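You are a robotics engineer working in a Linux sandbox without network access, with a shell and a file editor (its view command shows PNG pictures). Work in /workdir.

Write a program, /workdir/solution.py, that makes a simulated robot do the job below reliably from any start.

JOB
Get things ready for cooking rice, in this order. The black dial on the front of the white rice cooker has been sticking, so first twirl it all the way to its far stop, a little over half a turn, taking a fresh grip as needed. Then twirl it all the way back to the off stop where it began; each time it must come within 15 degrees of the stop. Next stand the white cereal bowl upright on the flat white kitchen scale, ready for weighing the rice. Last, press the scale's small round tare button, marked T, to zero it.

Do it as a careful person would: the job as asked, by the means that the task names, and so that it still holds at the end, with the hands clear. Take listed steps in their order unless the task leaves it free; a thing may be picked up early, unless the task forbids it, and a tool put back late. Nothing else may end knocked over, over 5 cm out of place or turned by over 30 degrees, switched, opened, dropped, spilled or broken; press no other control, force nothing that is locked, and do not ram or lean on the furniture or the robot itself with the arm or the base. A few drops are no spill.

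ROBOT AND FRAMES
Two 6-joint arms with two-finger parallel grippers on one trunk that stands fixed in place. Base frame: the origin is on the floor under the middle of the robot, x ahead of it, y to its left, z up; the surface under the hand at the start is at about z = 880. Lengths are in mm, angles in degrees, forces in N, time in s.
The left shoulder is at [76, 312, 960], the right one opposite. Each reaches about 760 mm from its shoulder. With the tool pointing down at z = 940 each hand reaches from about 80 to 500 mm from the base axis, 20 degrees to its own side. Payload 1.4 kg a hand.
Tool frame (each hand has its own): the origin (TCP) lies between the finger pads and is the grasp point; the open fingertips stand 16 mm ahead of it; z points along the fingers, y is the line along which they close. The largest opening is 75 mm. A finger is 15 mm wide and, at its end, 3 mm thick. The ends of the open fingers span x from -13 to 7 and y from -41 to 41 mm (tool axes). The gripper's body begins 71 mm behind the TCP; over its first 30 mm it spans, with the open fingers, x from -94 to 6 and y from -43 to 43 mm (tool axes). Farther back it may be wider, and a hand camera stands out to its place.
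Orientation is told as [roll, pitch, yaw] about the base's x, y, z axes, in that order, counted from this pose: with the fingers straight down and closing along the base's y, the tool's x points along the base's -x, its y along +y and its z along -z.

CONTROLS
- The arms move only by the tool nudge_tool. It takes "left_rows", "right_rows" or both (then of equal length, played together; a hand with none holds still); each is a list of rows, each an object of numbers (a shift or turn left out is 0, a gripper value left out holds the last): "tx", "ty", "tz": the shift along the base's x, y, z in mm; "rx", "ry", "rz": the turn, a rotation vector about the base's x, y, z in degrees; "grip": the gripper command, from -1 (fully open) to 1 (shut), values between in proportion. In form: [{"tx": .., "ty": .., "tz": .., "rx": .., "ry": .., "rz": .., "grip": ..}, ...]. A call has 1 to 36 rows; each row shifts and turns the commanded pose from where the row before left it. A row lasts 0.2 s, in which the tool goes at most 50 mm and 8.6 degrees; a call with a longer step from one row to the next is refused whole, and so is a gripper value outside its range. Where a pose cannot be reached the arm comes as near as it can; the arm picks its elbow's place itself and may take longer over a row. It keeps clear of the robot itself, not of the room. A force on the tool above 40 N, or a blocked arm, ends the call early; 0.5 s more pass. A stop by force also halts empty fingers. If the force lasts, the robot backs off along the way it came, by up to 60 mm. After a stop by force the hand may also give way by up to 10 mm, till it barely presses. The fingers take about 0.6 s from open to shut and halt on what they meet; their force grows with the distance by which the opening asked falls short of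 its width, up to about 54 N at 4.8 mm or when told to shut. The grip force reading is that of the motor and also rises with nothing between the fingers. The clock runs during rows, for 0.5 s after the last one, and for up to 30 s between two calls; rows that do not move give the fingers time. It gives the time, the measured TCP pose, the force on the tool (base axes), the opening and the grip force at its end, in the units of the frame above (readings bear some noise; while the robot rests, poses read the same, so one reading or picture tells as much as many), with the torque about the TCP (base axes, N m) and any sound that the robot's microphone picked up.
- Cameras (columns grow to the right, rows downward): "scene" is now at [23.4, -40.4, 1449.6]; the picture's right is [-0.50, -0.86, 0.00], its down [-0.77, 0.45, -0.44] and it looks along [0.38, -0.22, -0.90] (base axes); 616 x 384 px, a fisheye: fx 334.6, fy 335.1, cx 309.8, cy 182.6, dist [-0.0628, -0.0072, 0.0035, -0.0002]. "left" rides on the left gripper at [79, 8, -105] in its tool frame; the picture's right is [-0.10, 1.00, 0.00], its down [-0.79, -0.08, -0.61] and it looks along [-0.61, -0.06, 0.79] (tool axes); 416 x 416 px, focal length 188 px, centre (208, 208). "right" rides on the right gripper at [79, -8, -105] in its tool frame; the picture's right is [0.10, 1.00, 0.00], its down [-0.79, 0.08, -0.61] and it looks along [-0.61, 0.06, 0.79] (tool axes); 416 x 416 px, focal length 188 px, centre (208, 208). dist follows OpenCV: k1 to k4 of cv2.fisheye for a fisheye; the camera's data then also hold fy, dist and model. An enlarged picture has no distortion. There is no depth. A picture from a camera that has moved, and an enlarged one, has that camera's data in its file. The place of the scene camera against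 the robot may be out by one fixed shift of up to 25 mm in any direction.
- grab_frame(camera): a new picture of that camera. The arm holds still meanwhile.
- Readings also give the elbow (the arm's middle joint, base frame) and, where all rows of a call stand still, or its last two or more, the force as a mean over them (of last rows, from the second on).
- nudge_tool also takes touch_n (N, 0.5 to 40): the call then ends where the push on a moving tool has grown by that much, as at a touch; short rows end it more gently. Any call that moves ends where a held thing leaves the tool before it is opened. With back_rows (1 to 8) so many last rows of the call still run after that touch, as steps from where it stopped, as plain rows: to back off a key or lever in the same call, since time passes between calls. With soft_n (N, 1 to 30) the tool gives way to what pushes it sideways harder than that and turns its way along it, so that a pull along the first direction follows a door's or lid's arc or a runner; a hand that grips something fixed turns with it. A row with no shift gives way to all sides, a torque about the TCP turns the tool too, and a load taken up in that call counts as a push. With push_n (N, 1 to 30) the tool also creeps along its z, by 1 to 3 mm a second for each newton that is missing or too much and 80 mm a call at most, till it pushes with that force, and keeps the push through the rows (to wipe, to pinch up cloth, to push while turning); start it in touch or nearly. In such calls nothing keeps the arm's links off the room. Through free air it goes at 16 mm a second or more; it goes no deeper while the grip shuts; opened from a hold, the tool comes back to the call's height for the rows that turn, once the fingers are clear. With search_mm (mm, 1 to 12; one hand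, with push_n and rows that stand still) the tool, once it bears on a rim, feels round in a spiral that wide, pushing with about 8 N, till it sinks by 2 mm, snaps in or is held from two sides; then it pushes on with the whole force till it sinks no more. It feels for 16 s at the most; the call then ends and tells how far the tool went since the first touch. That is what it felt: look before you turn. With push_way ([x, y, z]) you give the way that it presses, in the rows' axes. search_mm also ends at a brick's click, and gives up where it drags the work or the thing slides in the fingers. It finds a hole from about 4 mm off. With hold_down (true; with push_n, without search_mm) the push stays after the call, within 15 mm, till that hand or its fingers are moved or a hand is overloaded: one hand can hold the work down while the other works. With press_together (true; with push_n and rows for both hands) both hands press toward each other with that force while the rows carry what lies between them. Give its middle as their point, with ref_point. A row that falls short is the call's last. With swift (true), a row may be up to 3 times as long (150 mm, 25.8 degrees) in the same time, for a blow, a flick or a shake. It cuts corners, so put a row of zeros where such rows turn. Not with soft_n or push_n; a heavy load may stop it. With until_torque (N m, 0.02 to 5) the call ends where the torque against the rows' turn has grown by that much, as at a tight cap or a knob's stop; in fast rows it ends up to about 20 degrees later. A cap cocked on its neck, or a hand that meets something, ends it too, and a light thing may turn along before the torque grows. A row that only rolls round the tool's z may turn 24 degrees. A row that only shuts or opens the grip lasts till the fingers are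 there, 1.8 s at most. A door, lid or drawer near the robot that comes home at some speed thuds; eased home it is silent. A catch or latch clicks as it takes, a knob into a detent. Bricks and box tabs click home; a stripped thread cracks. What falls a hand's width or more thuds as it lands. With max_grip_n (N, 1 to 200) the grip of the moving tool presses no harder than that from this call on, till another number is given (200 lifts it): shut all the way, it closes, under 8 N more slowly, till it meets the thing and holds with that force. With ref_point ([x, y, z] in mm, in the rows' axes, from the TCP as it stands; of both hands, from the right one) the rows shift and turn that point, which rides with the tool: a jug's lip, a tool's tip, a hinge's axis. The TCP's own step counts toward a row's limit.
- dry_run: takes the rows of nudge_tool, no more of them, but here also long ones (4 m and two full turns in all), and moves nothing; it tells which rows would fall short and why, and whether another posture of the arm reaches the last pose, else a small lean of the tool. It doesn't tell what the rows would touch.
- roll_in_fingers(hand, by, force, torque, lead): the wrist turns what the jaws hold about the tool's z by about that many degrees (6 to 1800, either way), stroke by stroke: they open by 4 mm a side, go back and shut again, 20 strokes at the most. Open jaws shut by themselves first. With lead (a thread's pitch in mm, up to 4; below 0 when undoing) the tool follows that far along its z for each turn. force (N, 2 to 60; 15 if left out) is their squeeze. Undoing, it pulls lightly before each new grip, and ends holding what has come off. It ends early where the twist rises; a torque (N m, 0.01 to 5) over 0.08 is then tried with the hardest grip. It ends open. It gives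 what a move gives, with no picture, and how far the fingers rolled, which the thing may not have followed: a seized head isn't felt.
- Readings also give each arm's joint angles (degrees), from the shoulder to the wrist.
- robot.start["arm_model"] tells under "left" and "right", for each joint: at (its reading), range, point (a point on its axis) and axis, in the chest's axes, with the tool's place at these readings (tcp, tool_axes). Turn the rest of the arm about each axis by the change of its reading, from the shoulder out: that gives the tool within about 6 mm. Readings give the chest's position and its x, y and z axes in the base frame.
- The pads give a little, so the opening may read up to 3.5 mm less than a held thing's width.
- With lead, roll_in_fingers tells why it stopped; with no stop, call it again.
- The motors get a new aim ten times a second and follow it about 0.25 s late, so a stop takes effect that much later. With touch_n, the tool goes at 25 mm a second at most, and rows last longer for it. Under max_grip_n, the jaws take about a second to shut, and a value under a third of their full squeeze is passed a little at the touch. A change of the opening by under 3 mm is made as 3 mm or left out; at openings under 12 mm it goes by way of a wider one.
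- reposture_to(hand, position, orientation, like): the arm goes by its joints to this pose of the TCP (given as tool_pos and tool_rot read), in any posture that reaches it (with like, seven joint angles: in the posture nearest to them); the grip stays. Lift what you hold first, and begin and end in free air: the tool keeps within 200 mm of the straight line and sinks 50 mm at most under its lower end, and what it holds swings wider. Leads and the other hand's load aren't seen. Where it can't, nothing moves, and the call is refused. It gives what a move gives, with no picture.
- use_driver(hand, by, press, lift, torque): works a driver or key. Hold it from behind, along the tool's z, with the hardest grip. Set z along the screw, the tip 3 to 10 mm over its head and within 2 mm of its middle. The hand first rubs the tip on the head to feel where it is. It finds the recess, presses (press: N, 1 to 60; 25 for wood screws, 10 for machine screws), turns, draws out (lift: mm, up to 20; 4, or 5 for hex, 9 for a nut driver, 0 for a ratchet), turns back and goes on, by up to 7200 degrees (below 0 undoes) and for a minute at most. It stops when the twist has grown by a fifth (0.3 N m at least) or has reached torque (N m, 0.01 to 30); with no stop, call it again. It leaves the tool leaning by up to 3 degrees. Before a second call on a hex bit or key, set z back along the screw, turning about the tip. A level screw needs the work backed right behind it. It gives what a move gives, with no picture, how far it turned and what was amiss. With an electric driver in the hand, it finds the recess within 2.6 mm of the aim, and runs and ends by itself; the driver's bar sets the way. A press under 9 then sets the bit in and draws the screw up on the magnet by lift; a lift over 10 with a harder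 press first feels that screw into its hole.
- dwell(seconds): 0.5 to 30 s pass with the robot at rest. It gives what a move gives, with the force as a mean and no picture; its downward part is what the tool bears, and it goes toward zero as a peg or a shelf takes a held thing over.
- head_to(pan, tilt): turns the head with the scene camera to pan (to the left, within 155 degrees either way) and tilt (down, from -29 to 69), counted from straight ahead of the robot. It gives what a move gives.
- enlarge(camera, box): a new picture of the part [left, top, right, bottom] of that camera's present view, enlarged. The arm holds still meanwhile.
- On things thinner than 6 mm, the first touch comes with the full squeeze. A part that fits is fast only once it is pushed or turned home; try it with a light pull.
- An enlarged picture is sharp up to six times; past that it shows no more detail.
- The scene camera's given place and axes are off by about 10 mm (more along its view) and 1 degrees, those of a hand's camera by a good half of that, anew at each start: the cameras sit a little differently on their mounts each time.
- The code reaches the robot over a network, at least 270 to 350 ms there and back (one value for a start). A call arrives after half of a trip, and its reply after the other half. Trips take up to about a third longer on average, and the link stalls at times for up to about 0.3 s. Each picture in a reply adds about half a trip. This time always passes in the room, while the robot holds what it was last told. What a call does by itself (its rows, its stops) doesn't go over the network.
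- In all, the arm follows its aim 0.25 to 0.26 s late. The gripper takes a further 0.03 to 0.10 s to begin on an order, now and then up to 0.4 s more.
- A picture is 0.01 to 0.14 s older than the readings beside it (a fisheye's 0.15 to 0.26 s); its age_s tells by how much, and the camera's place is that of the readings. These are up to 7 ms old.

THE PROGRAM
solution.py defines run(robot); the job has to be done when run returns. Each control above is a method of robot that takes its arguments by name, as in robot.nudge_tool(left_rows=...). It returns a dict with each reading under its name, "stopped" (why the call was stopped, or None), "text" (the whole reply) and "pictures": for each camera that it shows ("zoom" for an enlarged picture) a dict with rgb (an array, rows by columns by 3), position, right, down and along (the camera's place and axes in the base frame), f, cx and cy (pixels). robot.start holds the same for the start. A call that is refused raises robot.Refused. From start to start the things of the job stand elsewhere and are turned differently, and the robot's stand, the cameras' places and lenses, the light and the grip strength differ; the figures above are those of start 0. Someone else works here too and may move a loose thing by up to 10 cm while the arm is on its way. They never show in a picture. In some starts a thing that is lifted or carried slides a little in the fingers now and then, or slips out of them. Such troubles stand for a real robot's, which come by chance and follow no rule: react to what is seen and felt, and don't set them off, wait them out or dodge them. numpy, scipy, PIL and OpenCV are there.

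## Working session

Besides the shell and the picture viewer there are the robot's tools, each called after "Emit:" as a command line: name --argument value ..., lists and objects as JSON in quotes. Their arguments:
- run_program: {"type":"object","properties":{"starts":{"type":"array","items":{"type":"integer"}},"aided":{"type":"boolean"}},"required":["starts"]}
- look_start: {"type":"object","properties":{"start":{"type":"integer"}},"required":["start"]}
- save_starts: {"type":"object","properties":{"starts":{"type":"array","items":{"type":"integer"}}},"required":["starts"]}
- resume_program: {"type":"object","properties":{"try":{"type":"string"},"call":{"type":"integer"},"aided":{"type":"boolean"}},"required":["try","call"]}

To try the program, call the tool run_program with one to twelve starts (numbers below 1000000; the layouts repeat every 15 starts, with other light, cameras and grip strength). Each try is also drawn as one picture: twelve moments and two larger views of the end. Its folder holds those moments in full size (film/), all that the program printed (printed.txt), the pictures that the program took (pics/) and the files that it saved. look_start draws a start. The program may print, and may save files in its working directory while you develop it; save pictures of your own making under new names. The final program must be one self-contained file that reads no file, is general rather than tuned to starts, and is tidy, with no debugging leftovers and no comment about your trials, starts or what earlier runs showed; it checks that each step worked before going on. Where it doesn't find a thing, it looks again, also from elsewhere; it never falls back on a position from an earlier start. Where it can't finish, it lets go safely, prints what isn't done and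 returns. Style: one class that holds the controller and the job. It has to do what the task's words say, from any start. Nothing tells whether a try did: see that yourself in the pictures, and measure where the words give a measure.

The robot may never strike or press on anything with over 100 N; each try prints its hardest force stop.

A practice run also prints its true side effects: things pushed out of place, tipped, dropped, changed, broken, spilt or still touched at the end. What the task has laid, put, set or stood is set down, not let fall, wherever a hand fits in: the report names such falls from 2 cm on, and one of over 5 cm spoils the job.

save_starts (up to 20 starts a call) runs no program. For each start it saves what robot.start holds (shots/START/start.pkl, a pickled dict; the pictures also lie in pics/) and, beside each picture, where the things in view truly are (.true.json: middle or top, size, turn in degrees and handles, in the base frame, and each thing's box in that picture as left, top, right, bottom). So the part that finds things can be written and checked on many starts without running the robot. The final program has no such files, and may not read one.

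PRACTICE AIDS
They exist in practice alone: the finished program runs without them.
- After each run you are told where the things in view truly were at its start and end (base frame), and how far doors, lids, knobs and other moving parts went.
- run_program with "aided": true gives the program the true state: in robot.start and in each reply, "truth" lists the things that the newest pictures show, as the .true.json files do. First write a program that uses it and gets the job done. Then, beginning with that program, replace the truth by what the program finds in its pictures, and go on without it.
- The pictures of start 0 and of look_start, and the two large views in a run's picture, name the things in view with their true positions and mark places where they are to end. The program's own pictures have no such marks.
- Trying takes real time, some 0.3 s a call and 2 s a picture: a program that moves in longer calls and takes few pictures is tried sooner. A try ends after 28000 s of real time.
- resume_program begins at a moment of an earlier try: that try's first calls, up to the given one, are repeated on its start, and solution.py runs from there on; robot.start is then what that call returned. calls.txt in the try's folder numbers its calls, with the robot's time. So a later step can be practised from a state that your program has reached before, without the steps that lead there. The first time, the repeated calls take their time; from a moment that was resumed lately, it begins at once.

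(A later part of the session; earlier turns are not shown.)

View /tmp/m0.png

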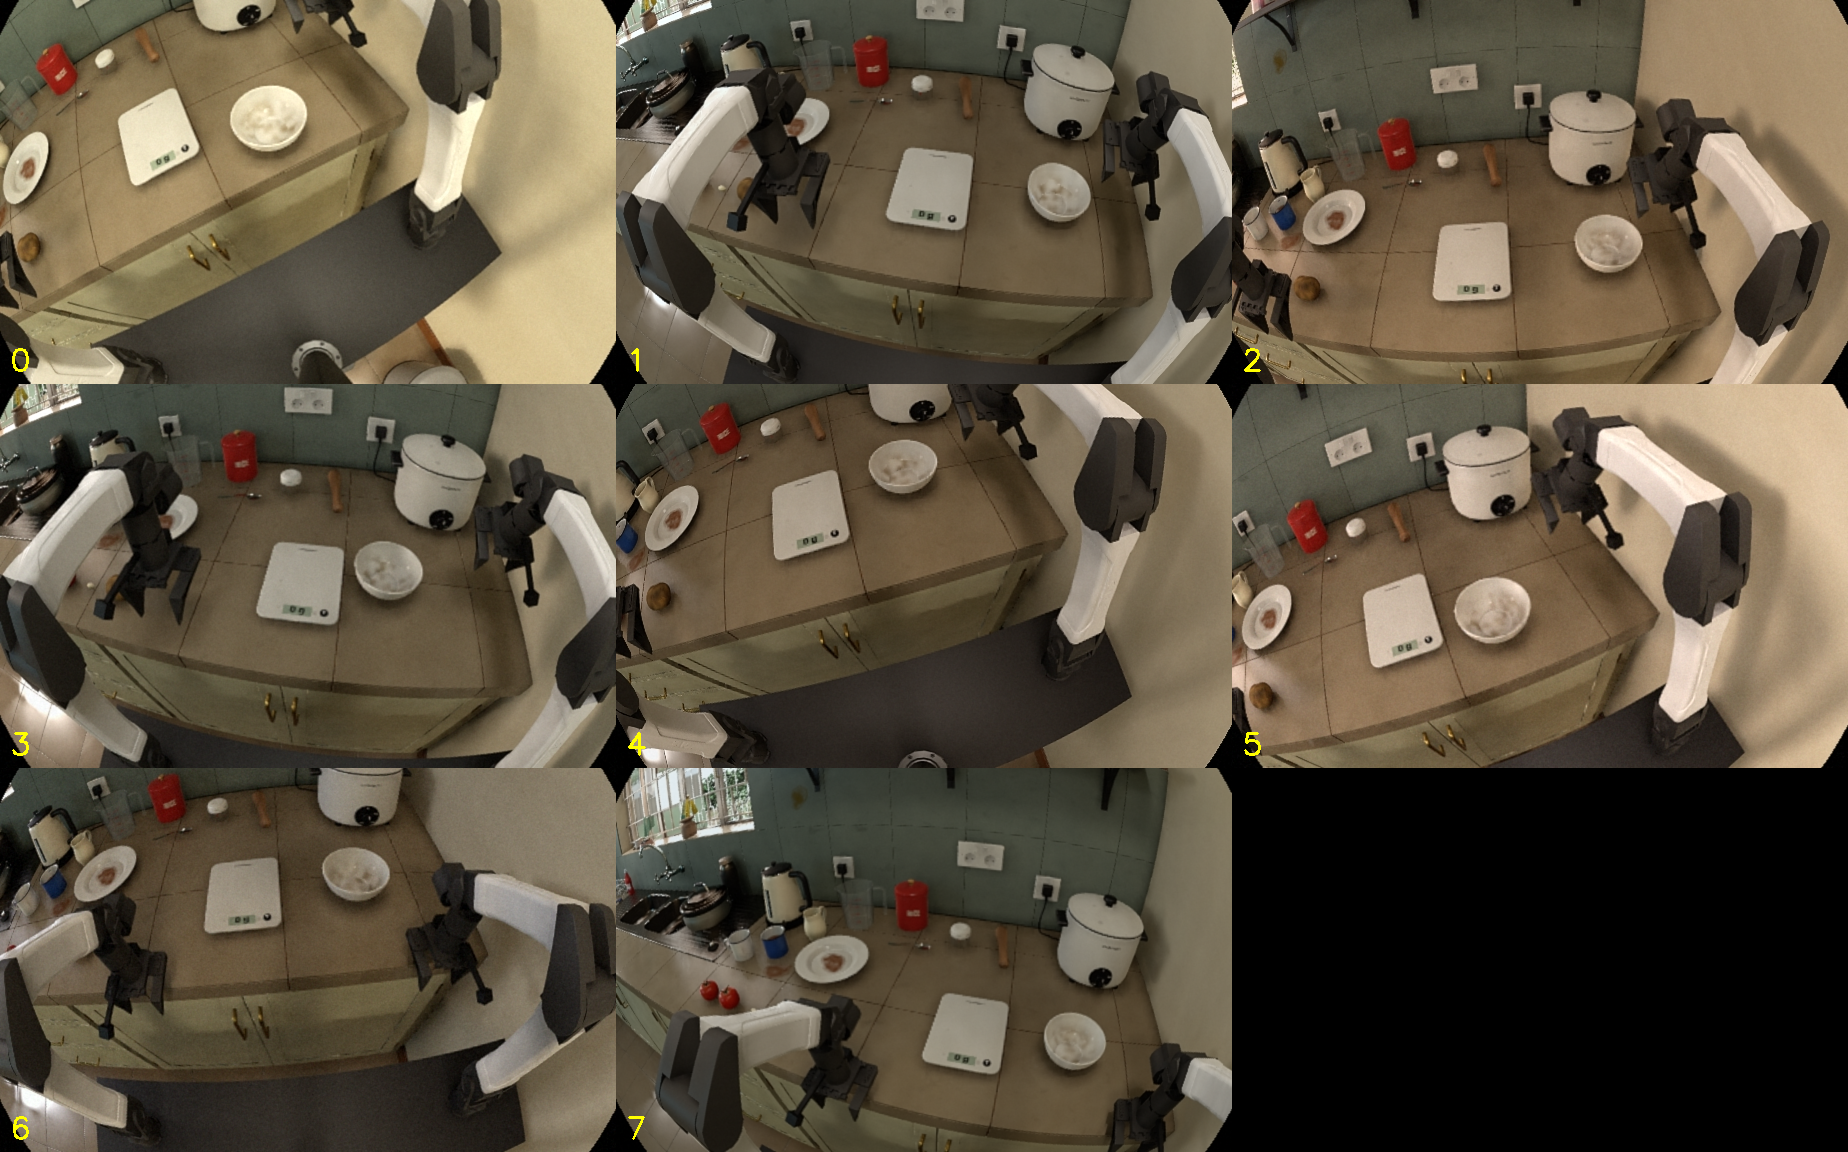

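View /tmp/m1.png

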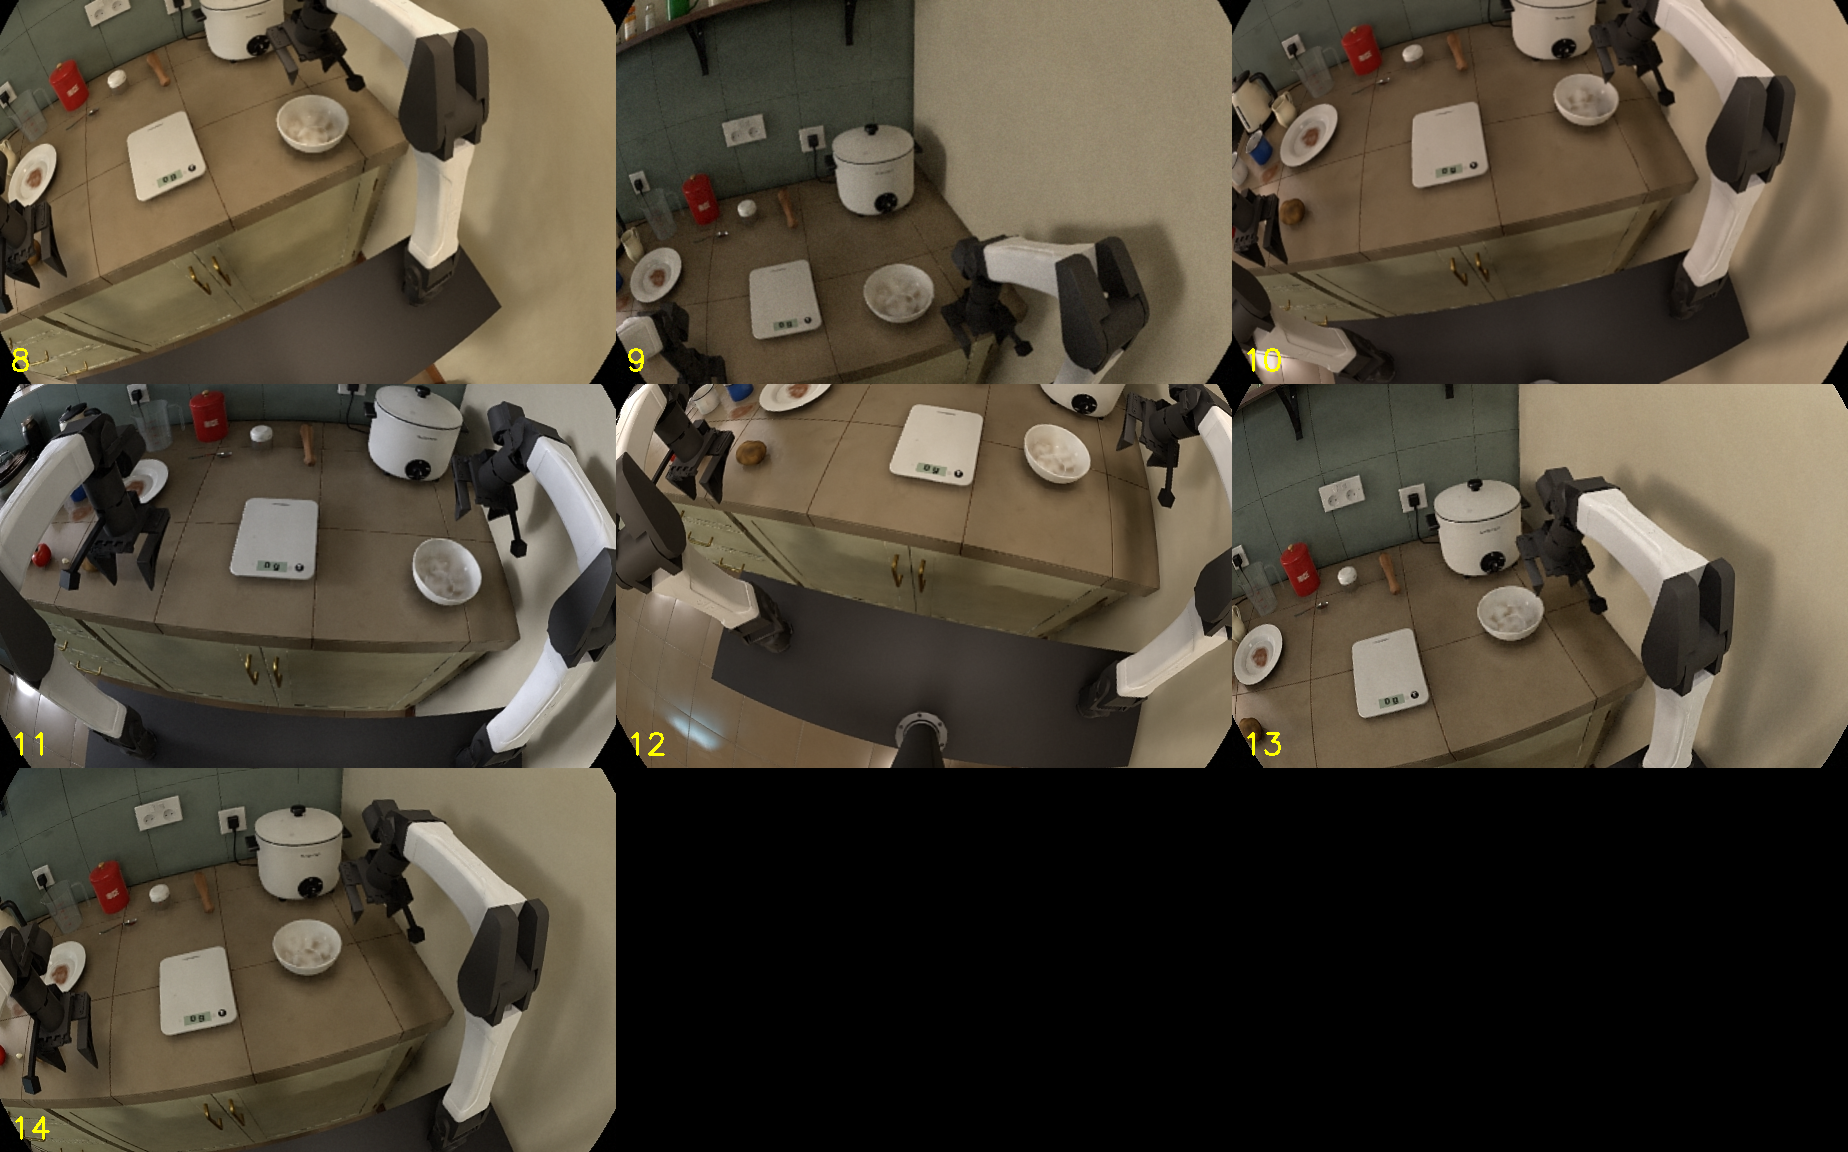

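```bash
cd /workdir; python3 -c "
import pickle,json
for i in range(15):
    s=pickle.load(open(f'shots/{i}/start.pkl','rb'))
    T={}
    for c in ['scene','left','right']:
        for t in json.load(open(f'shots/{i}/pics/000_{c}.true.json'))['things']: T[t['name']]=t
    print('---',i,s['left_tool_pos'],s['left_tool_rot'],s['right_tool_pos'],s['right_tool_rot'],s['head pan, tilt'],s['chest position'], s['pictures']['scene']['position'])
    for n,t in T.items():
        print('   ',n,{k:v for k,v in t.items() if k not in('name','box','handles','moves','tilt','corners')})
"
```

```text
--- 0 [241.2, 463.3, 1034.6] [0.5, -1.4, 0.1] [492.8, -302.9, 1035.4] [-0.4, -27.8, 0.2] [-30.2, 63.6] [0.0, -0.1, 960.0] [  23.4  -40.4 1449.6]
    rice cooker heat dial {'centre': [743.0, -250.0, 932.0], 'axis': [-1.0, 0.0, 0.0], 'pivot': [753.0, -250.0, 932.0], 'now': 210.0, 'shut_open': [210.0, 0.0]}
    cereal bowl {'centre': [394.0, -143.0, 914.0], 'size': [150.0, 148.0, 68.0], 'yaw': 67.0, 'foot_top_z': [880.0, 948.0]}
    kitchen scale pan {'top': [548.0, 90.0, 898.0], 'size': [146.0, 140.0], 'yaw': -90.0}
    kitchen scale tare button {'centre': [444.0, 35.0, 899.0], 'axis': [0.0, 0.0, -1.0], 'now': -0.0, 'shut_open': [0.0, 2.0]}
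    potato {'centre': [430.0, 530.0, 906.0], 'size': [91.0, 66.0, 53.0], 'yaw': -90.0, 'foot_top_z': [880.0, 933.0]}
    peeled garlic clove {'centre': [430.0, 649.0, 885.0], 'size': [30.0, 15.0, 11.0], 'yaw': -90.0, 'foot_top_z': [880.0, 891.0]}
    tomato {'centre': [429.0, 749.0, 906.0], 'top_z': 931.0}
    rice cooker lid {'centre': [873.0, -250.0, 1095.0], 'size': [240.0, 236.0, 63.0], 'yaw': -90.0, 'foot_top_z': [1063.0, 1126.0]}
    rice cooker {'centre': [873.0, -250.0, 975.0], 'size': [300.0, 236.0, 190.0], 'yaw': -90.0, 'foot_top_z': [880.0, 1070.0]}
    kitchen scale {'centre': [530.0, 90.0, 889.0], 'size': [170.0, 220.0, 18.0], 'yaw': -90.0, 'foot_top_z': [880.0, 898.0]}
--- 1 [305.3, 300.1, 1029.7] [-0.4, 0.0, 0.0] [498.2, -301.8, 1035.4] [-0.5, -29.0, 0.1] [10.1, 49.9] [0.1, -0.2, 959.9] [  55.3   18.  1471.5]
    rice cooker heat dial {'centre': [743.0, -250.0, 932.0], 'axis': [-1.0, 0.0, 0.0], 'pivot': [753.0, -250.0, 932.0], 'now': 210.0, 'shut_open': [210.0, 0.0]}
    cereal bowl {'centre': [524.0, -192.0, 914.0], 'size': [150.0, 148.0, 68.0], 'yaw': -132.0, 'foot_top_z': [880.0, 948.0]}
    kitchen scale pan {'top': [548.0, 90.0, 898.0], 'size': [146.0, 140.0], 'yaw': -90.0}
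    kitchen scale tare button {'centre': [444.0, 35.0, 899.0], 'axis': [0.0, 0.0, -1.0], 'now': -0.0, 'shut_open': [0.0, 2.0]}
    potato {'centre': [430.0, 530.0, 906.0], 'size': [91.0, 66.0, 53.0], 'yaw': -90.0, 'foot_top_z': [880.0, 933.0]}
    kitchen scale {'centre': [530.0, 90.0, 889.0], 'size': [170.0, 220.0, 18.0], 'yaw': -90.0, 'foot_top_z': [880.0, 898.0]}
    rice cooker lid {'centre': [873.0, -250.0, 1095.0], 'size': [240.0, 236.0, 63.0], 'yaw': -90.0, 'foot_top_z': [1063.0, 1126.0]}
    rice cooker {'centre': [873.0, -250.0, 975.0], 'size': [300.0, 236.0, 190.0], 'yaw': -90.0, 'foot_top_z': [880.0, 1070.0]}
--- 2 [236.6, 462.5, 1034.6] [0.5, 0.0, 0.3] [495.1, -299.3, 1033.6] [-0.5, -28.1, 0.5] [-6.2, 39.3] [-0.1, 0.2, 960.1] [  69.9  -12.6 1492. ]
    rice cooker heat dial {'centre': [743.0, -250.0, 932.0], 'axis': [-1.0, 0.0, 0.0], 'pivot': [753.0, -250.0, 932.0], 'now': 210.0, 'shut_open': [210.0, 0.0]}
    cereal bowl {'centre': [510.0, -214.0, 914.0], 'size': [150.0, 148.0, 68.0], 'yaw': 34.0, 'foot_top_z': [880.0, 948.0]}
    kitchen scale pan {'top': [548.0, 90.0, 898.0], 'size': [146.0, 140.0], 'yaw': -90.0}
    kitchen scale tare button {'centre': [444.0, 35.0, 899.0], 'axis': [0.0, 0.0, -1.0], 'now': -0.0, 'shut_open': [0.0, 2.0]}
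    potato {'centre': [430.0, 530.0, 906.0], 'size': [91.0, 66.0, 53.0], 'yaw': -90.0, 'foot_top_z': [880.0, 933.0]}
    peeled garlic clove {'centre': [430.0, 649.0, 885.0], 'size': [30.0, 15.0, 11.0], 'yaw': -90.0, 'foot_top_z': [880.0, 891.0]}
    tomato {'centre': [429.0, 749.0, 906.0], 'top_z': 931.0}
    rice cooker lid {'centre': [873.0, -250.0, 1095.0], 'size': [240.0, 236.0, 63.0], 'yaw': -90.0, 'foot_top_z': [1063.0, 1126.0]}
    rice cooker {'centre': [873.0, -250.0, 975.0], 'size': [300.0, 236.0, 190.0], 'yaw': -90.0, 'foot_top_z': [880.0, 1070.0]}
    kitchen scale {'centre': [530.0, 90.0, 889.0], 'size': [170.0, 220.0, 18.0], 'yaw': -90.0, 'foot_top_z': [880.0, 898.0]}
--- 3 [306.6, 300.1, 1032.6] [-0.4, -0.2, 0.0] [497.3, -296.9, 1036.6] [0.3, -28.9, 0.5] [8.1, 46.9] [0.2, -0.1, 960.1] [  60.    15.1 1477. ]
    rice cooker heat dial {'centre': [743.0, -250.0, 932.0], 'axis': [-1.0, 0.0, 0.0], 'pivot': [753.0, -250.0, 932.0], 'now': 210.0, 'shut_open': [210.0, 0.0]}
    cereal bowl {'centre': [548.0, -93.0, 914.0], 'size': [150.0, 148.0, 68.0], 'yaw': -98.0, 'foot_top_z': [880.0, 948.0]}
    kitchen scale pan {'top': [548.0, 90.0, 898.0], 'size': [146.0, 140.0], 'yaw': -90.0}
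    kitchen scale tare button {'centre': [444.0, 35.0, 899.0], 'axis': [0.0, 0.0, -1.0], 'now': -0.0, 'shut_open': [0.0, 2.0]}
    potato {'centre': [430.0, 530.0, 906.0], 'size': [91.0, 66.0, 53.0], 'yaw': -90.0, 'foot_top_z': [880.0, 933.0]}
    kitchen scale {'centre': [530.0, 90.0, 889.0], 'size': [170.0, 220.0, 18.0], 'yaw': -90.0, 'foot_top_z': [880.0, 898.0]}
    rice cooker lid {'centre': [873.0, -250.0, 1095.0], 'size': [240.0, 236.0, 63.0], 'yaw': -90.0, 'foot_top_z': [1063.0, 1126.0]}
    rice cooker {'centre': [873.0, -250.0, 975.0], 'size': [300.0, 236.0, 190.0], 'yaw': -90.0, 'foot_top_z': [880.0, 1070.0]}
    peeled garlic clove {'centre': [430.0, 649.0, 885.0], 'size': [30.0, 15.0, 11.0], 'yaw': -90.0, 'foot_top_z': [880.0, 891.0]}
--- 4 [236.7, 462.4, 1034.3] [0.4, 0.1, 0.3] [496.0, -299.5, 1034.9] [-0.6, -28.5, 0.6] [-18.0, 61.0] [0.0, -0.0, 960.1] [  34.8  -26.2 1453.3]
    rice cooker heat dial {'centre': [743.0, -250.0, 932.0], 'axis': [-1.0, 0.0, 0.0], 'pivot': [753.0, -250.0, 932.0], 'now': 210.0, 'shut_open': [210.0, 0.0]}
    cereal bowl {'centre': [551.0, -143.0, 914.0], 'size': [150.0, 148.0, 68.0], 'yaw': -122.0, 'foot_top_z': [880.0, 948.0]}
    kitchen scale pan {'top': [548.0, 90.0, 898.0], 'size': [146.0, 140.0], 'yaw': -90.0}
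    kitchen scale tare button {'centre': [444.0, 35.0, 899.0], 'axis': [0.0, 0.0, -1.0], 'now': -0.0, 'shut_open': [0.0, 2.0]}
    potato {'centre': [430.0, 530.0, 906.0], 'size': [91.0, 66.0, 53.0], 'yaw': -90.0, 'foot_top_z': [880.0, 933.0]}
    peeled garlic clove {'centre': [430.0, 649.0, 885.0], 'size': [30.0, 15.0, 11.0], 'yaw': -90.0, 'foot_top_z': [880.0, 891.0]}
    tomato {'centre': [430.0, 851.0, 906.0], 'top_z': 932.0}
    rice cooker lid {'centre': [873.0, -250.0, 1095.0], 'size': [240.0, 236.0, 63.0], 'yaw': -90.0, 'foot_top_z': [1063.0, 1126.0]}
    rice cooker {'centre': [873.0, -250.0, 975.0], 'size': [300.0, 236.0, 190.0], 'yaw': -90.0, 'foot_top_z': [880.0, 1070.0]}
    kitchen scale {'centre': [530.0, 90.0, 889.0], 'size': [170.0, 220.0, 18.0], 'yaw': -90.0, 'foot_top_z': [880.0, 898.0]}
--- 5 [236.0, 463.0, 1034.4] [0.6, 0.2, 0.4] [496.5, -303.3, 1035.8] [-0.5, -28.6, 0.1] [-24.2, 46.4] [0.1, 0.2, 960.1] [  52.4  -44.2 1478. ]
    rice cooker heat dial {'centre': [743.0, -250.0, 932.0], 'axis': [-1.0, 0.0, 0.0], 'pivot': [753.0, -250.0, 932.0], 'now': 210.0, 'shut_open': [210.0, 0.0]}
    cereal bowl {'centre': [435.0, -111.0, 914.0], 'size': [150.0, 148.0, 68.0], 'yaw': -30.0, 'foot_top_z': [880.0, 948.0]}
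    kitchen scale pan {'top': [548.0, 90.0, 898.0], 'size': [146.0, 140.0], 'yaw': -90.0}
    kitchen scale tare button {'centre': [444.0, 35.0, 899.0], 'axis': [0.0, 0.0, -1.0], 'now': -0.0, 'shut_open': [0.0, 2.0]}
    potato {'centre': [430.0, 530.0, 906.0], 'size': [91.0, 66.0, 53.0], 'yaw': -90.0, 'foot_top_z': [880.0, 933.0]}
    peeled garlic clove {'centre': [430.0, 649.0, 885.0], 'size': [30.0, 15.0, 11.0], 'yaw': -90.0, 'foot_top_z': [880.0, 891.0]}
    tomato {'centre': [429.0, 749.0, 906.0], 'top_z': 931.0}
    rice cooker lid {'centre': [873.0, -250.0, 1095.0], 'size': [240.0, 236.0, 63.0], 'yaw': -90.0, 'foot_top_z': [1063.0, 1126.0]}
    rice cooker {'centre': [873.0, -250.0, 975.0], 'size': [300.0, 236.0, 190.0], 'yaw': -90.0, 'foot_top_z': [880.0, 1070.0]}
    kitchen scale {'centre': [530.0, 90.0, 889.0], 'size': [170.0, 220.0, 18.0], 'yaw': -90.0, 'foot_top_z': [880.0, 898.0]}
--- 6 [304.7, 300.6, 886.5] [0.5, 0.1, -0.5] [304.9, -298.0, 884.2] [0.3, 0.2, 0.3] [-7.1, 57.8] [0.1, -0.0, 959.9] [  43.7  -11.2 1458.2]
    rice cooker heat dial {'centre': [793.0, -250.0, 932.0], 'axis': [-1.0, 0.0, 0.0], 'pivot': [803.0, -250.0, 932.0], 'now': 210.0, 'shut_open': [210.0, 0.0]}
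    cereal bowl {'centre': [570.0, -168.0, 914.0], 'size': [150.0, 148.0, 68.0], 'yaw': 137.0, 'foot_top_z': [880.0, 948.0]}
    kitchen scale pan {'top': [598.0, 90.0, 898.0], 'size': [146.0, 140.0], 'yaw': -90.0}
    kitchen scale tare button {'centre': [494.0, 35.0, 899.0], 'axis': [0.0, 0.0, -1.0], 'now': -0.0, 'shut_open': [0.0, 2.0]}
    potato {'centre': [480.0, 530.0, 906.0], 'size': [91.0, 66.0, 53.0], 'yaw': -90.0, 'foot_top_z': [880.0, 933.0]}
    kitchen scale {'centre': [580.0, 90.0, 889.0], 'size': [170.0, 220.0, 18.0], 'yaw': -90.0, 'foot_top_z': [880.0, 898.0]}
    pot cupboard left door {'centre': [378.0, 356.0, 457.0], 'axis': [0.0, 0.0, -1.0], 'pivot': [368.0, 602.0, 0.0], 'now': 0.0, 'shut_open': [0.0, 105.0]}
--- 7 [305.1, 300.3, 884.2] [-0.3, 0.1, 0.0] [306.7, -299.7, 884.2] [0.4, -0.3, 0.0] [14.9, 36.4] [0.1, -0.3, 960.0] [  69.6   30.7 1498. ]
    rice cooker heat dial {'centre': [793.0, -250.0, 932.0], 'axis': [-1.0, 0.0, 0.0], 'pivot': [803.0, -250.0, 932.0], 'now': 210.0, 'shut_open': [210.0, 0.0]}
    cereal bowl {'centre': [560.0, -153.0, 914.0], 'size': [150.0, 148.0, 68.0], 'yaw': 33.0, 'foot_top_z': [880.0, 948.0]}
    kitchen scale pan {'top': [598.0, 90.0, 898.0], 'size': [146.0, 140.0], 'yaw': -90.0}
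    kitchen scale tare button {'centre': [494.0, 35.0, 899.0], 'axis': [0.0, 0.0, -1.0], 'now': -0.0, 'shut_open': [0.0, 2.0]}
    potato {'centre': [480.0, 530.0, 906.0], 'size': [91.0, 66.0, 53.0], 'yaw': -90.0, 'foot_top_z': [880.0, 933.0]}
    kitchen scale {'centre': [580.0, 90.0, 889.0], 'size': [170.0, 220.0, 18.0], 'yaw': -90.0, 'foot_top_z': [880.0, 898.0]}
    pot cupboard left door {'centre': [378.0, 356.0, 457.0], 'axis': [0.0, 0.0, -1.0], 'pivot': [368.0, 602.0, 0.0], 'now': 0.0, 'shut_open': [0.0, 105.0]}
--- 8 [305.6, 302.6, 1033.4] [0.4, -0.2, 0.1] [496.5, -299.1, 1035.3] [-0.5, -28.6, 0.6] [-27.3, 56.2] [-0.0, 0.2, 960.0] [  36.8  -42.8 1460.9]
    rice cooker heat dial {'centre': [793.0, -300.0, 932.0], 'axis': [-1.0, 0.0, 0.0], 'pivot': [803.0, -300.0, 932.0], 'now': 210.0, 'shut_open': [210.0, 0.0]}
    cereal bowl {'centre': [453.0, -285.0, 914.0], 'size': [150.0, 148.0, 68.0], 'yaw': 104.0, 'foot_top_z': [880.0, 948.0]}
    kitchen scale pan {'top': [598.0, 40.0, 898.0], 'size': [146.0, 140.0], 'yaw': -90.0}
    kitchen scale tare button {'centre': [494.0, -15.0, 899.0], 'axis': [0.0, 0.0, -1.0], 'now': -0.0, 'shut_open': [0.0, 2.0]}
    potato {'centre': [480.0, 480.0, 906.0], 'size': [91.0, 66.0, 53.0], 'yaw': -90.0, 'foot_top_z': [880.0, 933.0]}
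    peeled garlic clove {'centre': [480.0, 599.0, 885.0], 'size': [30.0, 15.0, 11.0], 'yaw': -90.0, 'foot_top_z': [880.0, 891.0]}
    kitchen scale {'centre': [580.0, 40.0, 889.0], 'size': [170.0, 220.0, 18.0], 'yaw': -90.0, 'foot_top_z': [880.0, 898.0]}
    rice cooker lid {'centre': [923.0, -300.0, 1095.0], 'size': [240.0, 236.0, 63.0], 'yaw': -90.0, 'foot_top_z': [1063.0, 1126.0]}
    rice cooker {'centre': [923.0, -300.0, 975.0], 'size': [300.0, 236.0, 190.0], 'yaw': -90.0, 'foot_top_z': [880.0, 1070.0]}
--- 9 [307.1, 299.9, 885.2] [0.4, -0.4, -0.6] [306.9, -299.4, 884.3] [0.3, -0.3, 0.3] [-23.1, 33.0] [0.0, -0.2, 960.0] [  66.9  -48.2 1505.1]
    rice cooker heat dial {'centre': [793.0, -250.0, 932.0], 'axis': [-1.0, 0.0, 0.0], 'pivot': [803.0, -250.0, 932.0], 'now': 210.0, 'shut_open': [210.0, 0.0]}
    cereal bowl {'centre': [479.0, -177.0, 914.0], 'size': [150.0, 148.0, 68.0], 'yaw': 110.0, 'foot_top_z': [880.0, 948.0]}
    kitchen scale pan {'top': [598.0, 90.0, 898.0], 'size': [146.0, 140.0], 'yaw': -90.0}
    kitchen scale tare button {'centre': [494.0, 35.0, 899.0], 'axis': [0.0, 0.0, -1.0], 'now': -0.0, 'shut_open': [0.0, 2.0]}
    potato {'centre': [480.0, 530.0, 906.0], 'size': [91.0, 66.0, 53.0], 'yaw': -90.0, 'foot_top_z': [880.0, 933.0]}
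    kitchen scale {'centre': [580.0, 90.0, 889.0], 'size': [170.0, 220.0, 18.0], 'yaw': -90.0, 'foot_top_z': [880.0, 898.0]}
    pot cupboard left door {'centre': [378.0, 356.0, 457.0], 'axis': [0.0, 0.0, -1.0], 'pivot': [368.0, 602.0, 0.0], 'now': 0.0, 'shut_open': [0.0, 105.0]}
--- 10 [238.8, 464.4, 1035.0] [1.0, -0.6, 0.3] [496.4, -299.1, 1034.9] [-0.5, -28.6, 0.5] [-14.1, 58.4] [0.0, -0.2, 959.9] [  40.7  -21.7 1457.3]
    rice cooker heat dial {'centre': [743.0, -250.0, 932.0], 'axis': [-1.0, 0.0, 0.0], 'pivot': [753.0, -250.0, 932.0], 'now': 210.0, 'shut_open': [210.0, 0.0]}
    cereal bowl {'centre': [543.0, -242.0, 914.0], 'size': [150.0, 148.0, 68.0], 'yaw': -140.0, 'foot_top_z': [880.0, 948.0]}
    kitchen scale pan {'top': [548.0, 90.0, 898.0], 'size': [146.0, 140.0], 'yaw': -90.0}
    kitchen scale tare button {'centre': [444.0, 35.0, 899.0], 'axis': [0.0, 0.0, -1.0], 'now': -0.0, 'shut_open': [0.0, 2.0]}
    potato {'centre': [430.0, 530.0, 906.0], 'size': [91.0, 66.0, 53.0], 'yaw': -90.0, 'foot_top_z': [880.0, 933.0]}
    peeled garlic clove {'centre': [430.0, 649.0, 885.0], 'size': [30.0, 15.0, 11.0], 'yaw': -90.0, 'foot_top_z': [880.0, 891.0]}
    tomato {'centre': [429.0, 749.0, 906.0], 'top_z': 931.0}
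    rice cooker lid {'centre': [873.0, -250.0, 1095.0], 'size': [240.0, 236.0, 63.0], 'yaw': -90.0, 'foot_top_z': [1063.0, 1126.0]}
    rice cooker {'centre': [873.0, -250.0, 975.0], 'size': [300.0, 236.0, 190.0], 'yaw': -90.0, 'foot_top_z': [880.0, 1070.0]}
    kitchen scale {'centre': [530.0, 90.0, 889.0], 'size': [170.0, 220.0, 18.0], 'yaw': -90.0, 'foot_top_z': [880.0, 898.0]}
--- 11 [306.5, 300.3, 1033.0] [0.4, -0.3, -0.6] [497.2, -299.6, 1035.5] [-0.4, -28.8, 0.2] [3.5, 55.0] [0.2, 0.1, 959.8] [  49.     5.8 1462.8]
    rice cooker heat dial {'centre': [743.0, -250.0, 932.0], 'axis': [-1.0, 0.0, 0.0], 'pivot': [753.0, -250.0, 932.0], 'now': 210.0, 'shut_open': [210.0, 0.0]}
    cereal bowl {'centre': [430.0, -256.0, 914.0], 'size': [150.0, 148.0, 68.0], 'yaw': 63.0, 'foot_top_z': [880.0, 948.0]}
    kitchen scale pan {'top': [548.0, 90.0, 898.0], 'size': [146.0, 140.0], 'yaw': -90.0}
    kitchen scale tare button {'centre': [444.0, 35.0, 899.0], 'axis': [0.0, 0.0, -1.0], 'now': -0.0, 'shut_open': [0.0, 2.0]}
    potato {'centre': [430.0, 530.0, 906.0], 'size': [91.0, 66.0, 53.0], 'yaw': -90.0, 'foot_top_z': [880.0, 933.0]}
    kitchen scale {'centre': [530.0, 90.0, 889.0], 'size': [170.0, 220.0, 18.0], 'yaw': -90.0, 'foot_top_z': [880.0, 898.0]}
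    rice cooker lid {'centre': [873.0, -250.0, 1095.0], 'size': [240.0, 236.0, 63.0], 'yaw': -90.0, 'foot_top_z': [1063.0, 1126.0]}
    rice cooker {'centre': [873.0, -250.0, 975.0], 'size': [300.0, 236.0, 190.0], 'yaw': -90.0, 'foot_top_z': [880.0, 1070.0]}
    peeled garlic clove {'centre': [430.0, 649.0, 885.0], 'size': [30.0, 15.0, 11.0], 'yaw': -90.0, 'foot_top_z': [880.0, 891.0]}
--- 12 [236.7, 462.4, 1034.3] [0.3, 0.1, 0.3] [493.0, -296.7, 1035.1] [0.3, -27.8, 0.7] [12.8, 68.8] [-0.0, 0.0, 960.1] [  22.7   15.6 1442.8]
    rice cooker heat dial {'centre': [743.0, -250.0, 932.0], 'axis': [-1.0, 0.0, 0.0], 'pivot': [753.0, -250.0, 932.0], 'now': 210.0, 'shut_open': [210.0, 0.0]}
    cereal bowl {'centre': [532.0, -160.0, 914.0], 'size': [150.0, 148.0, 68.0], 'yaw': 96.0, 'foot_top_z': [880.0, 948.0]}
    kitchen scale pan {'top': [548.0, 90.0, 898.0], 'size': [146.0, 140.0], 'yaw': -90.0}
    kitchen scale tare button {'centre': [444.0, 35.0, 899.0], 'axis': [0.0, 0.0, -1.0], 'now': -0.0, 'shut_open': [0.0, 2.0]}
    potato {'centre': [430.0, 530.0, 906.0], 'size': [91.0, 66.0, 53.0], 'yaw': -90.0, 'foot_top_z': [880.0, 933.0]}
    peeled garlic clove {'centre': [430.0, 649.0, 885.0], 'size': [30.0, 15.0, 11.0], 'yaw': -90.0, 'foot_top_z': [880.0, 891.0]}
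    tomato {'centre': [430.0, 851.0, 906.0], 'top_z': 932.0}
    rice cooker lid {'centre': [873.0, -250.0, 1095.0], 'size': [240.0, 236.0, 63.0], 'yaw': -90.0, 'foot_top_z': [1063.0, 1126.0]}
    rice cooker {'centre': [873.0, -250.0, 975.0], 'size': [300.0, 236.0, 190.0], 'yaw': -90.0, 'foot_top_z': [880.0, 1070.0]}
    kitchen scale {'centre': [530.0, 90.0, 889.0], 'size': [170.0, 220.0, 18.0], 'yaw': -90.0, 'foot_top_z': [880.0, 898.0]}
--- 13 [236.9, 463.2, 1034.4] [0.6, 0.0, 0.3] [496.5, -303.6, 1035.8] [-0.6, -28.7, 0.1] [-25.3, 37.8] [0.2, 0.0, 959.9] [  60.8  -50.5 1495.1]
    rice cooker heat dial {'centre': [743.0, -250.0, 932.0], 'axis': [-1.0, 0.0, 0.0], 'pivot': [753.0, -250.0, 932.0], 'now': 210.0, 'shut_open': [210.0, 0.0]}
    cereal bowl {'centre': [557.0, -227.0, 914.0], 'size': [150.0, 148.0, 68.0], 'yaw': -122.0, 'foot_top_z': [880.0, 948.0]}
    kitchen scale pan {'top': [548.0, 90.0, 898.0], 'size': [146.0, 140.0], 'yaw': -90.0}
    kitchen scale tare button {'centre': [444.0, 35.0, 899.0], 'axis': [0.0, 0.0, -1.0], 'now': -0.0, 'shut_open': [0.0, 2.0]}
    potato {'centre': [430.0, 530.0, 906.0], 'size': [91.0, 66.0, 53.0], 'yaw': -90.0, 'foot_top_z': [880.0, 933.0]}
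    tomato {'centre': [429.0, 749.0, 906.0], 'top_z': 931.0}
    rice cooker lid {'centre': [873.0, -250.0, 1095.0], 'size': [240.0, 236.0, 63.0], 'yaw': -90.0, 'foot_top_z': [1063.0, 1126.0]}
    rice cooker {'centre': [873.0, -250.0, 975.0], 'size': [300.0, 236.0, 190.0], 'yaw': -90.0, 'foot_top_z': [880.0, 1070.0]}
    kitchen scale {'centre': [530.0, 90.0, 889.0], 'size': [170.0, 220.0, 18.0], 'yaw': -90.0, 'foot_top_z': [880.0, 898.0]}
--- 14 [304.7, 300.2, 1031.6] [-0.4, 0.3, 0.0] [497.1, -301.5, 1035.1] [-0.5, -28.8, 0.2] [-17.0, 46.8] [-0.1, 0.2, 959.9] [  56.5  -31.3 1477.2]
    rice cooker heat dial {'centre': [743.0, -250.0, 932.0], 'axis': [-1.0, 0.0, 0.0], 'pivot': [753.0, -250.0, 932.0], 'now': 210.0, 'shut_open': [210.0, 0.0]}
    cereal bowl {'centre': [542.0, -177.0, 914.0], 'size': [150.0, 148.0, 68.0], 'yaw': 147.0, 'foot_top_z': [880.0, 948.0]}
    kitchen scale pan {'top': [548.0, 90.0, 898.0], 'size': [146.0, 140.0], 'yaw': -90.0}
    kitchen scale tare button {'centre': [444.0, 35.0, 899.0], 'axis': [0.0, 0.0, -1.0], 'now': -0.0, 'shut_open': [0.0, 2.0]}
    potato {'centre': [430.0, 530.0, 906.0], 'size': [91.0, 66.0, 53.0], 'yaw': -90.0, 'foot_top_z': [880.0, 933.0]}
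    kitchen scale {'centre': [530.0, 90.0, 889.0], 'size': [170.0, 220.0, 18.0], 'yaw': -90.0, 'foot_top_z': [880.0, 898.0]}
    rice cooker lid {'centre': [873.0, -250.0, 1095.0], 'size': [240.0, 236.0, 63.0], 'yaw': -90.0, 'foot_top_z': [1063.0, 1126.0]}
    rice cooker {'centre': [873.0, -250.0, 975.0], 'size': [300.0, 236.0, 190.0], 'yaw': -90.0, 'foot_top_z': [880.0, 1070.0]}
    peeled garlic clove {'centre': [430.0, 649.0, 885.0], 'size': [30.0, 15.0, 11.0], 'yaw': -90.0, 'foot_top_z': [880.0, 891.0]}
```

```bash
cd /workdir; cat > solution.py <<'EOF'
import numpy as np
def run(robot):
    r=robot.head_to(pan=-10,tilt=45)
    print(r['text']); print(r.keys(), r['pictures'].keys())
    r=robot.grab_frame(camera='scene')
    print(r['text']); print(r.keys())
    T={t['name']:t for t in r['truth']} if isinstance(r['truth'],list) else r['truth']
    print(r['truth'])
    for n in ['rice cooker heat dial','cereal bowl','kitchen scale']:
        b=T[n]['box']; c=[(b[0]+b[2])/2,(b[1]+b[3])/2]; h=max(35,(b[2]-b[0])*0.7)
        z=robot.enlarge(camera='scene',box=[int(c[0]-h),int(c[1]-h),int(c[0]+h),int(c[1]+h)])
        print(z['text']); print({k:(v if k!='rgb' else v.shape) for k,v in z['pictures']['zoom'].items()})
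    z=robot.enlarge(camera='right',box=[195,168,265,238])
    print({k:(v if k!='rgb' else v.shape) for k,v in z['pictures']['zoom'].items()})
    r=robot.nudge_tool(right_rows=[dict(tx=15,ty=6,ry=-3)]*8)
    print(r['text']); print(r.keys(), r['pictures'].keys())
    r=robot.grab_frame(camera='right')
    T={t['name']:t for t in r['truth']}
    b=T['rice cooker heat dial']['box']; c=[(b[0]+b[2])/2,(b[1]+b[3])/2]; h=45
    z=robot.enlarge(camera='right',box=[int(c[0]-h),int(c[1]-h),int(c[0]+h),int(c[1]+h)])
    r=robot.dry_run(right_rows=[dict(tx=300)])
    print(r)
    r=robot.nudge_tool(right_rows=[dict(grip=1)])
    print(r['text'])
    r=robot.grab_frame(camera='right')
EOF
```

```text
(no output)
```

Emit:
run_program --starts '[0]' --aided true

```text
start 0: the program crashed; ended at 2 s after 2 calls; force stops 0; side effects: none; picture: runs/002_start0/film.png
truly, at the start (base frame, mm): rice cooker heat dial middle [743.0, -250.0, 932.0], turned to 210.0 degrees (shut 210.0, open 0.0); cereal bowl middle [394.0, -143.0, 914.0], turned 67.0 degrees; kitchen scale pan top [548.0, 90.0, 898.0], turned -90.0 degrees; kitchen scale tare button middle [444.0, 35.0, 899.0], slid to -0.0 (shut 0.0, open 2.0); potato middle [430.0, 530.0, 906.0], turned -90.0 degrees; peeled garlic clove middle [430.0, 649.0, 885.0], turned -90.0 degrees; tomato middle [429.0, 749.0, 906.0]; rice cooker lid middle [873.0, -250.0, 1095.0], turned -90.0 degrees; rice cooker middle [873.0, -250.0, 975.0], turned -90.0 degrees; kitchen scale middle [530.0, 90.0, 889.0], turned -90.0 degrees
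truly, at the end (base frame, mm): rice cooker heat dial middle [743.0, -250.0, 932.0], turned to 210.0 degrees (shut 210.0, open 0.0); cereal bowl middle [394.0, -143.0, 914.0], turned 67.0 degrees; kitchen scale pan top [548.0, 90.0, 898.0], turned -90.0 degrees; kitchen scale tare button middle [444.0, 35.0, 899.0], slid to -0.0 (shut 0.0, open 2.0); potato middle [430.0, 530.0, 906.0], turned -90.0 degrees; peeled garlic clove middle [430.0, 649.0, 885.0], turned -90.0 degrees; tomato middle [429.0, 749.0, 906.0]; rice cooker lid middle [873.0, -250.0, 1095.0], turned -90.0 degrees; rice cooker middle [873.0, -250.0, 975.0], turned -90.0 degrees; kitchen scale middle [530.0, 90.0, 889.0], turned -90.0 degrees
truly, parts that move: rice cooker heat dial turns from 210 (shut) to 0 (open) degrees: 210 at the start, 210 to 210 on the way, 210 at the end; kitchen scale tare button slides from 0 (shut) to 2 (open) mm: -0 at the start, -0 to -0 on the way, -0 at the end
 'left_tool_pos', 'left_tool_rot', 'left_ft_force', 'left_moment', 'left_finger_gap', 'left_grasp_force', 'left_joint angles', 'left_elbow', 'right_tool_pos', 'right_tool_rot', 'right_ft_force', 'right_moment', 'right_finger_gap', 'right_grasp_force', 'right_joint angles', 'right_elbow', 'chest position', 'chest axes', 'head pan, tilt', 'truth', 'pictures']) dict_keys([])
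taken
dict_keys(['stopped', 'text', 'taken', 'truth', 'pictures'])
[{'name': 'rice cooker heat dial', 'centre': [743.0, -250.0, 932.0], 'handles': [[744.0, -250.0, 932.0]], 'moves': 'turns', 'axis': [-1.0, 0.0, 0.0], 'pivot': [753.0, -250.0, 932.0], 'now': 210.0, 'shut_open': [210.0, 0.0]}, {'name': 'cereal bowl', 'centre': [394.0, -143.0, 914.0], 'size': [150.0, 148.0, 68.0], 'yaw': 67.0, 'tilt': 0, 'foot_top_z': [880.0, 948.0]}, {'name': 'kitchen scale pan', 'top': [548.0, 90.0, 898.0], 'size': [146.0, 140.0], 'yaw': -90.0}, {'name': 'kitchen scale tare button', 'centre': [444.0, 35.0, 899.0], 'handles': [[444.0, 35.0, 901.0]], 'moves': 'slides', 'axis': [0.0, 0.0, -1.0], 'now': -0.0, 'shut_open': [0.0, 2.0]}, {'name': 'potato', 'centre': [430.0, 530.0, 906.0], 'size': [91.0, 66.0, 53.0], 'yaw': -90.0, 'tilt': 0, 'foot_top_z': [880.0, 933.0]}, {'name': 'peeled garlic clove', 'centre': [430.0, 649.0, 885.0], 'size': [30.0, 15.0, 11.0], 'yaw': -90.0, 'tilt': 1, 'foot_top_z': [880.0, 891.0]}, {'name': 'tomato', 'centre': [429.0, 749.0, 906.0], 'corners': [[458.0, 765.0, 913.0], [414.0, 777.0, 905.0], [400.0, 736.0, 905.0], [445.0, 720.0, 901.0]], 'top_z': 931.0}, {'name': 'rice cooker lid', 'centre': [873.0, -250.0, 1095.0], 'size': [240.0, 236.0, 63.0], 'yaw': -90.0, 'tilt': 0, 'foot_top_z': [1063.0, 1126.0], 'handles': [[873.0, -250.0, 1118.0]]}, {'name': 'rice cooker', 'centre': [873.0, -250.0, 975.0], 'size': [300.0, 236.0, 190.0], 'yaw': -90.0, 'tilt': 0, 'foot_top_z': [880.0, 1070.0], 'handles': [[873.0, -390.0, 1032.0], [873.0, -110.0, 1032.0]]}, {'name': 'kitchen scale', 'centre': [530.0, 90.0, 889.0], 'size': [170.0, 220.0, 18.0], 'yaw': -90.0, 'tilt': 0, 'foot_top_z': [880.0, 898.0]}]
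Traceback (most recent call last):
  File "solution.py", line 10, in run
    b=T[n]['box']; c=[(b[0]+b[2])/2,(b[1]+b[3])/2]; h=max(35,(b[2]-b[0])*0.7)
      ~~~~^^^^^^^
KeyError: 'box'
```

```bash
cd /workdir; cat > solution.py <<'EOF'
import numpy as np
def proj(p,P):
    d=np.array(P,float)-p['position']; x,y,z=d@p['right'],d@p['down'],d@p['along']
    if p.get('model')=='fisheye':
        r=np.hypot(x,y); th=np.arctan2(r,z); k=p['dist']; td=th*(1+k[0]*th**2+k[1]*th**4+k[2]*th**6+k[3]*th**8)
        return np.array([p['cx']+p['f']*td*x/r,p['cy']+p['fy']*td*y/r])
    return np.array([p['cx']+p['f']*x/z,p['cy']+p['f']*y/z])
def run(robot):
    r=robot.head_to(pan=-10,tilt=45)
    print(r['text'])
    r=robot.grab_frame(camera='scene')
    T={t['name']:t for t in r['truth']}
    def zoom(cam,p,P,h):
        c=proj(p,P)
        z=robot.enlarge(camera=cam,box=[int(c[0]-h),int(c[1]-h),int(c[0]+h),int(c[1]+h)])
        print(z['text']); print({k:(v if k!='rgb' else v.shape) for k,v in z['pictures']['zoom'].items()})
    for n,h in [('rice cooker heat dial',35),('cereal bowl',50),('kitchen scale',60)]:
        zoom('scene',r['pictures']['scene'],T[n]['centre'],h)
    D=T['rice cooker heat dial']['centre']
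    zoom('right',robot.start['pictures']['right'],D,35)
    r=robot.nudge_tool(right_rows=[dict(tx=18,ty=6,tz=-3,ry=-2)]*8)
    print(r['text']); print(r.keys(), r['pictures'].keys())
    r=robot.grab_frame(camera='right')
    zoom('right',r['pictures']['right'],D,45)
    r=robot.dry_run(right_rows=[dict(tx=300)])
    print(r)
    r=robot.nudge_tool(right_rows=[dict(grip=1)])
    print(r['text'])
    r=robot.grab_frame(camera='right')
EOF
```

```text
(no output)
```

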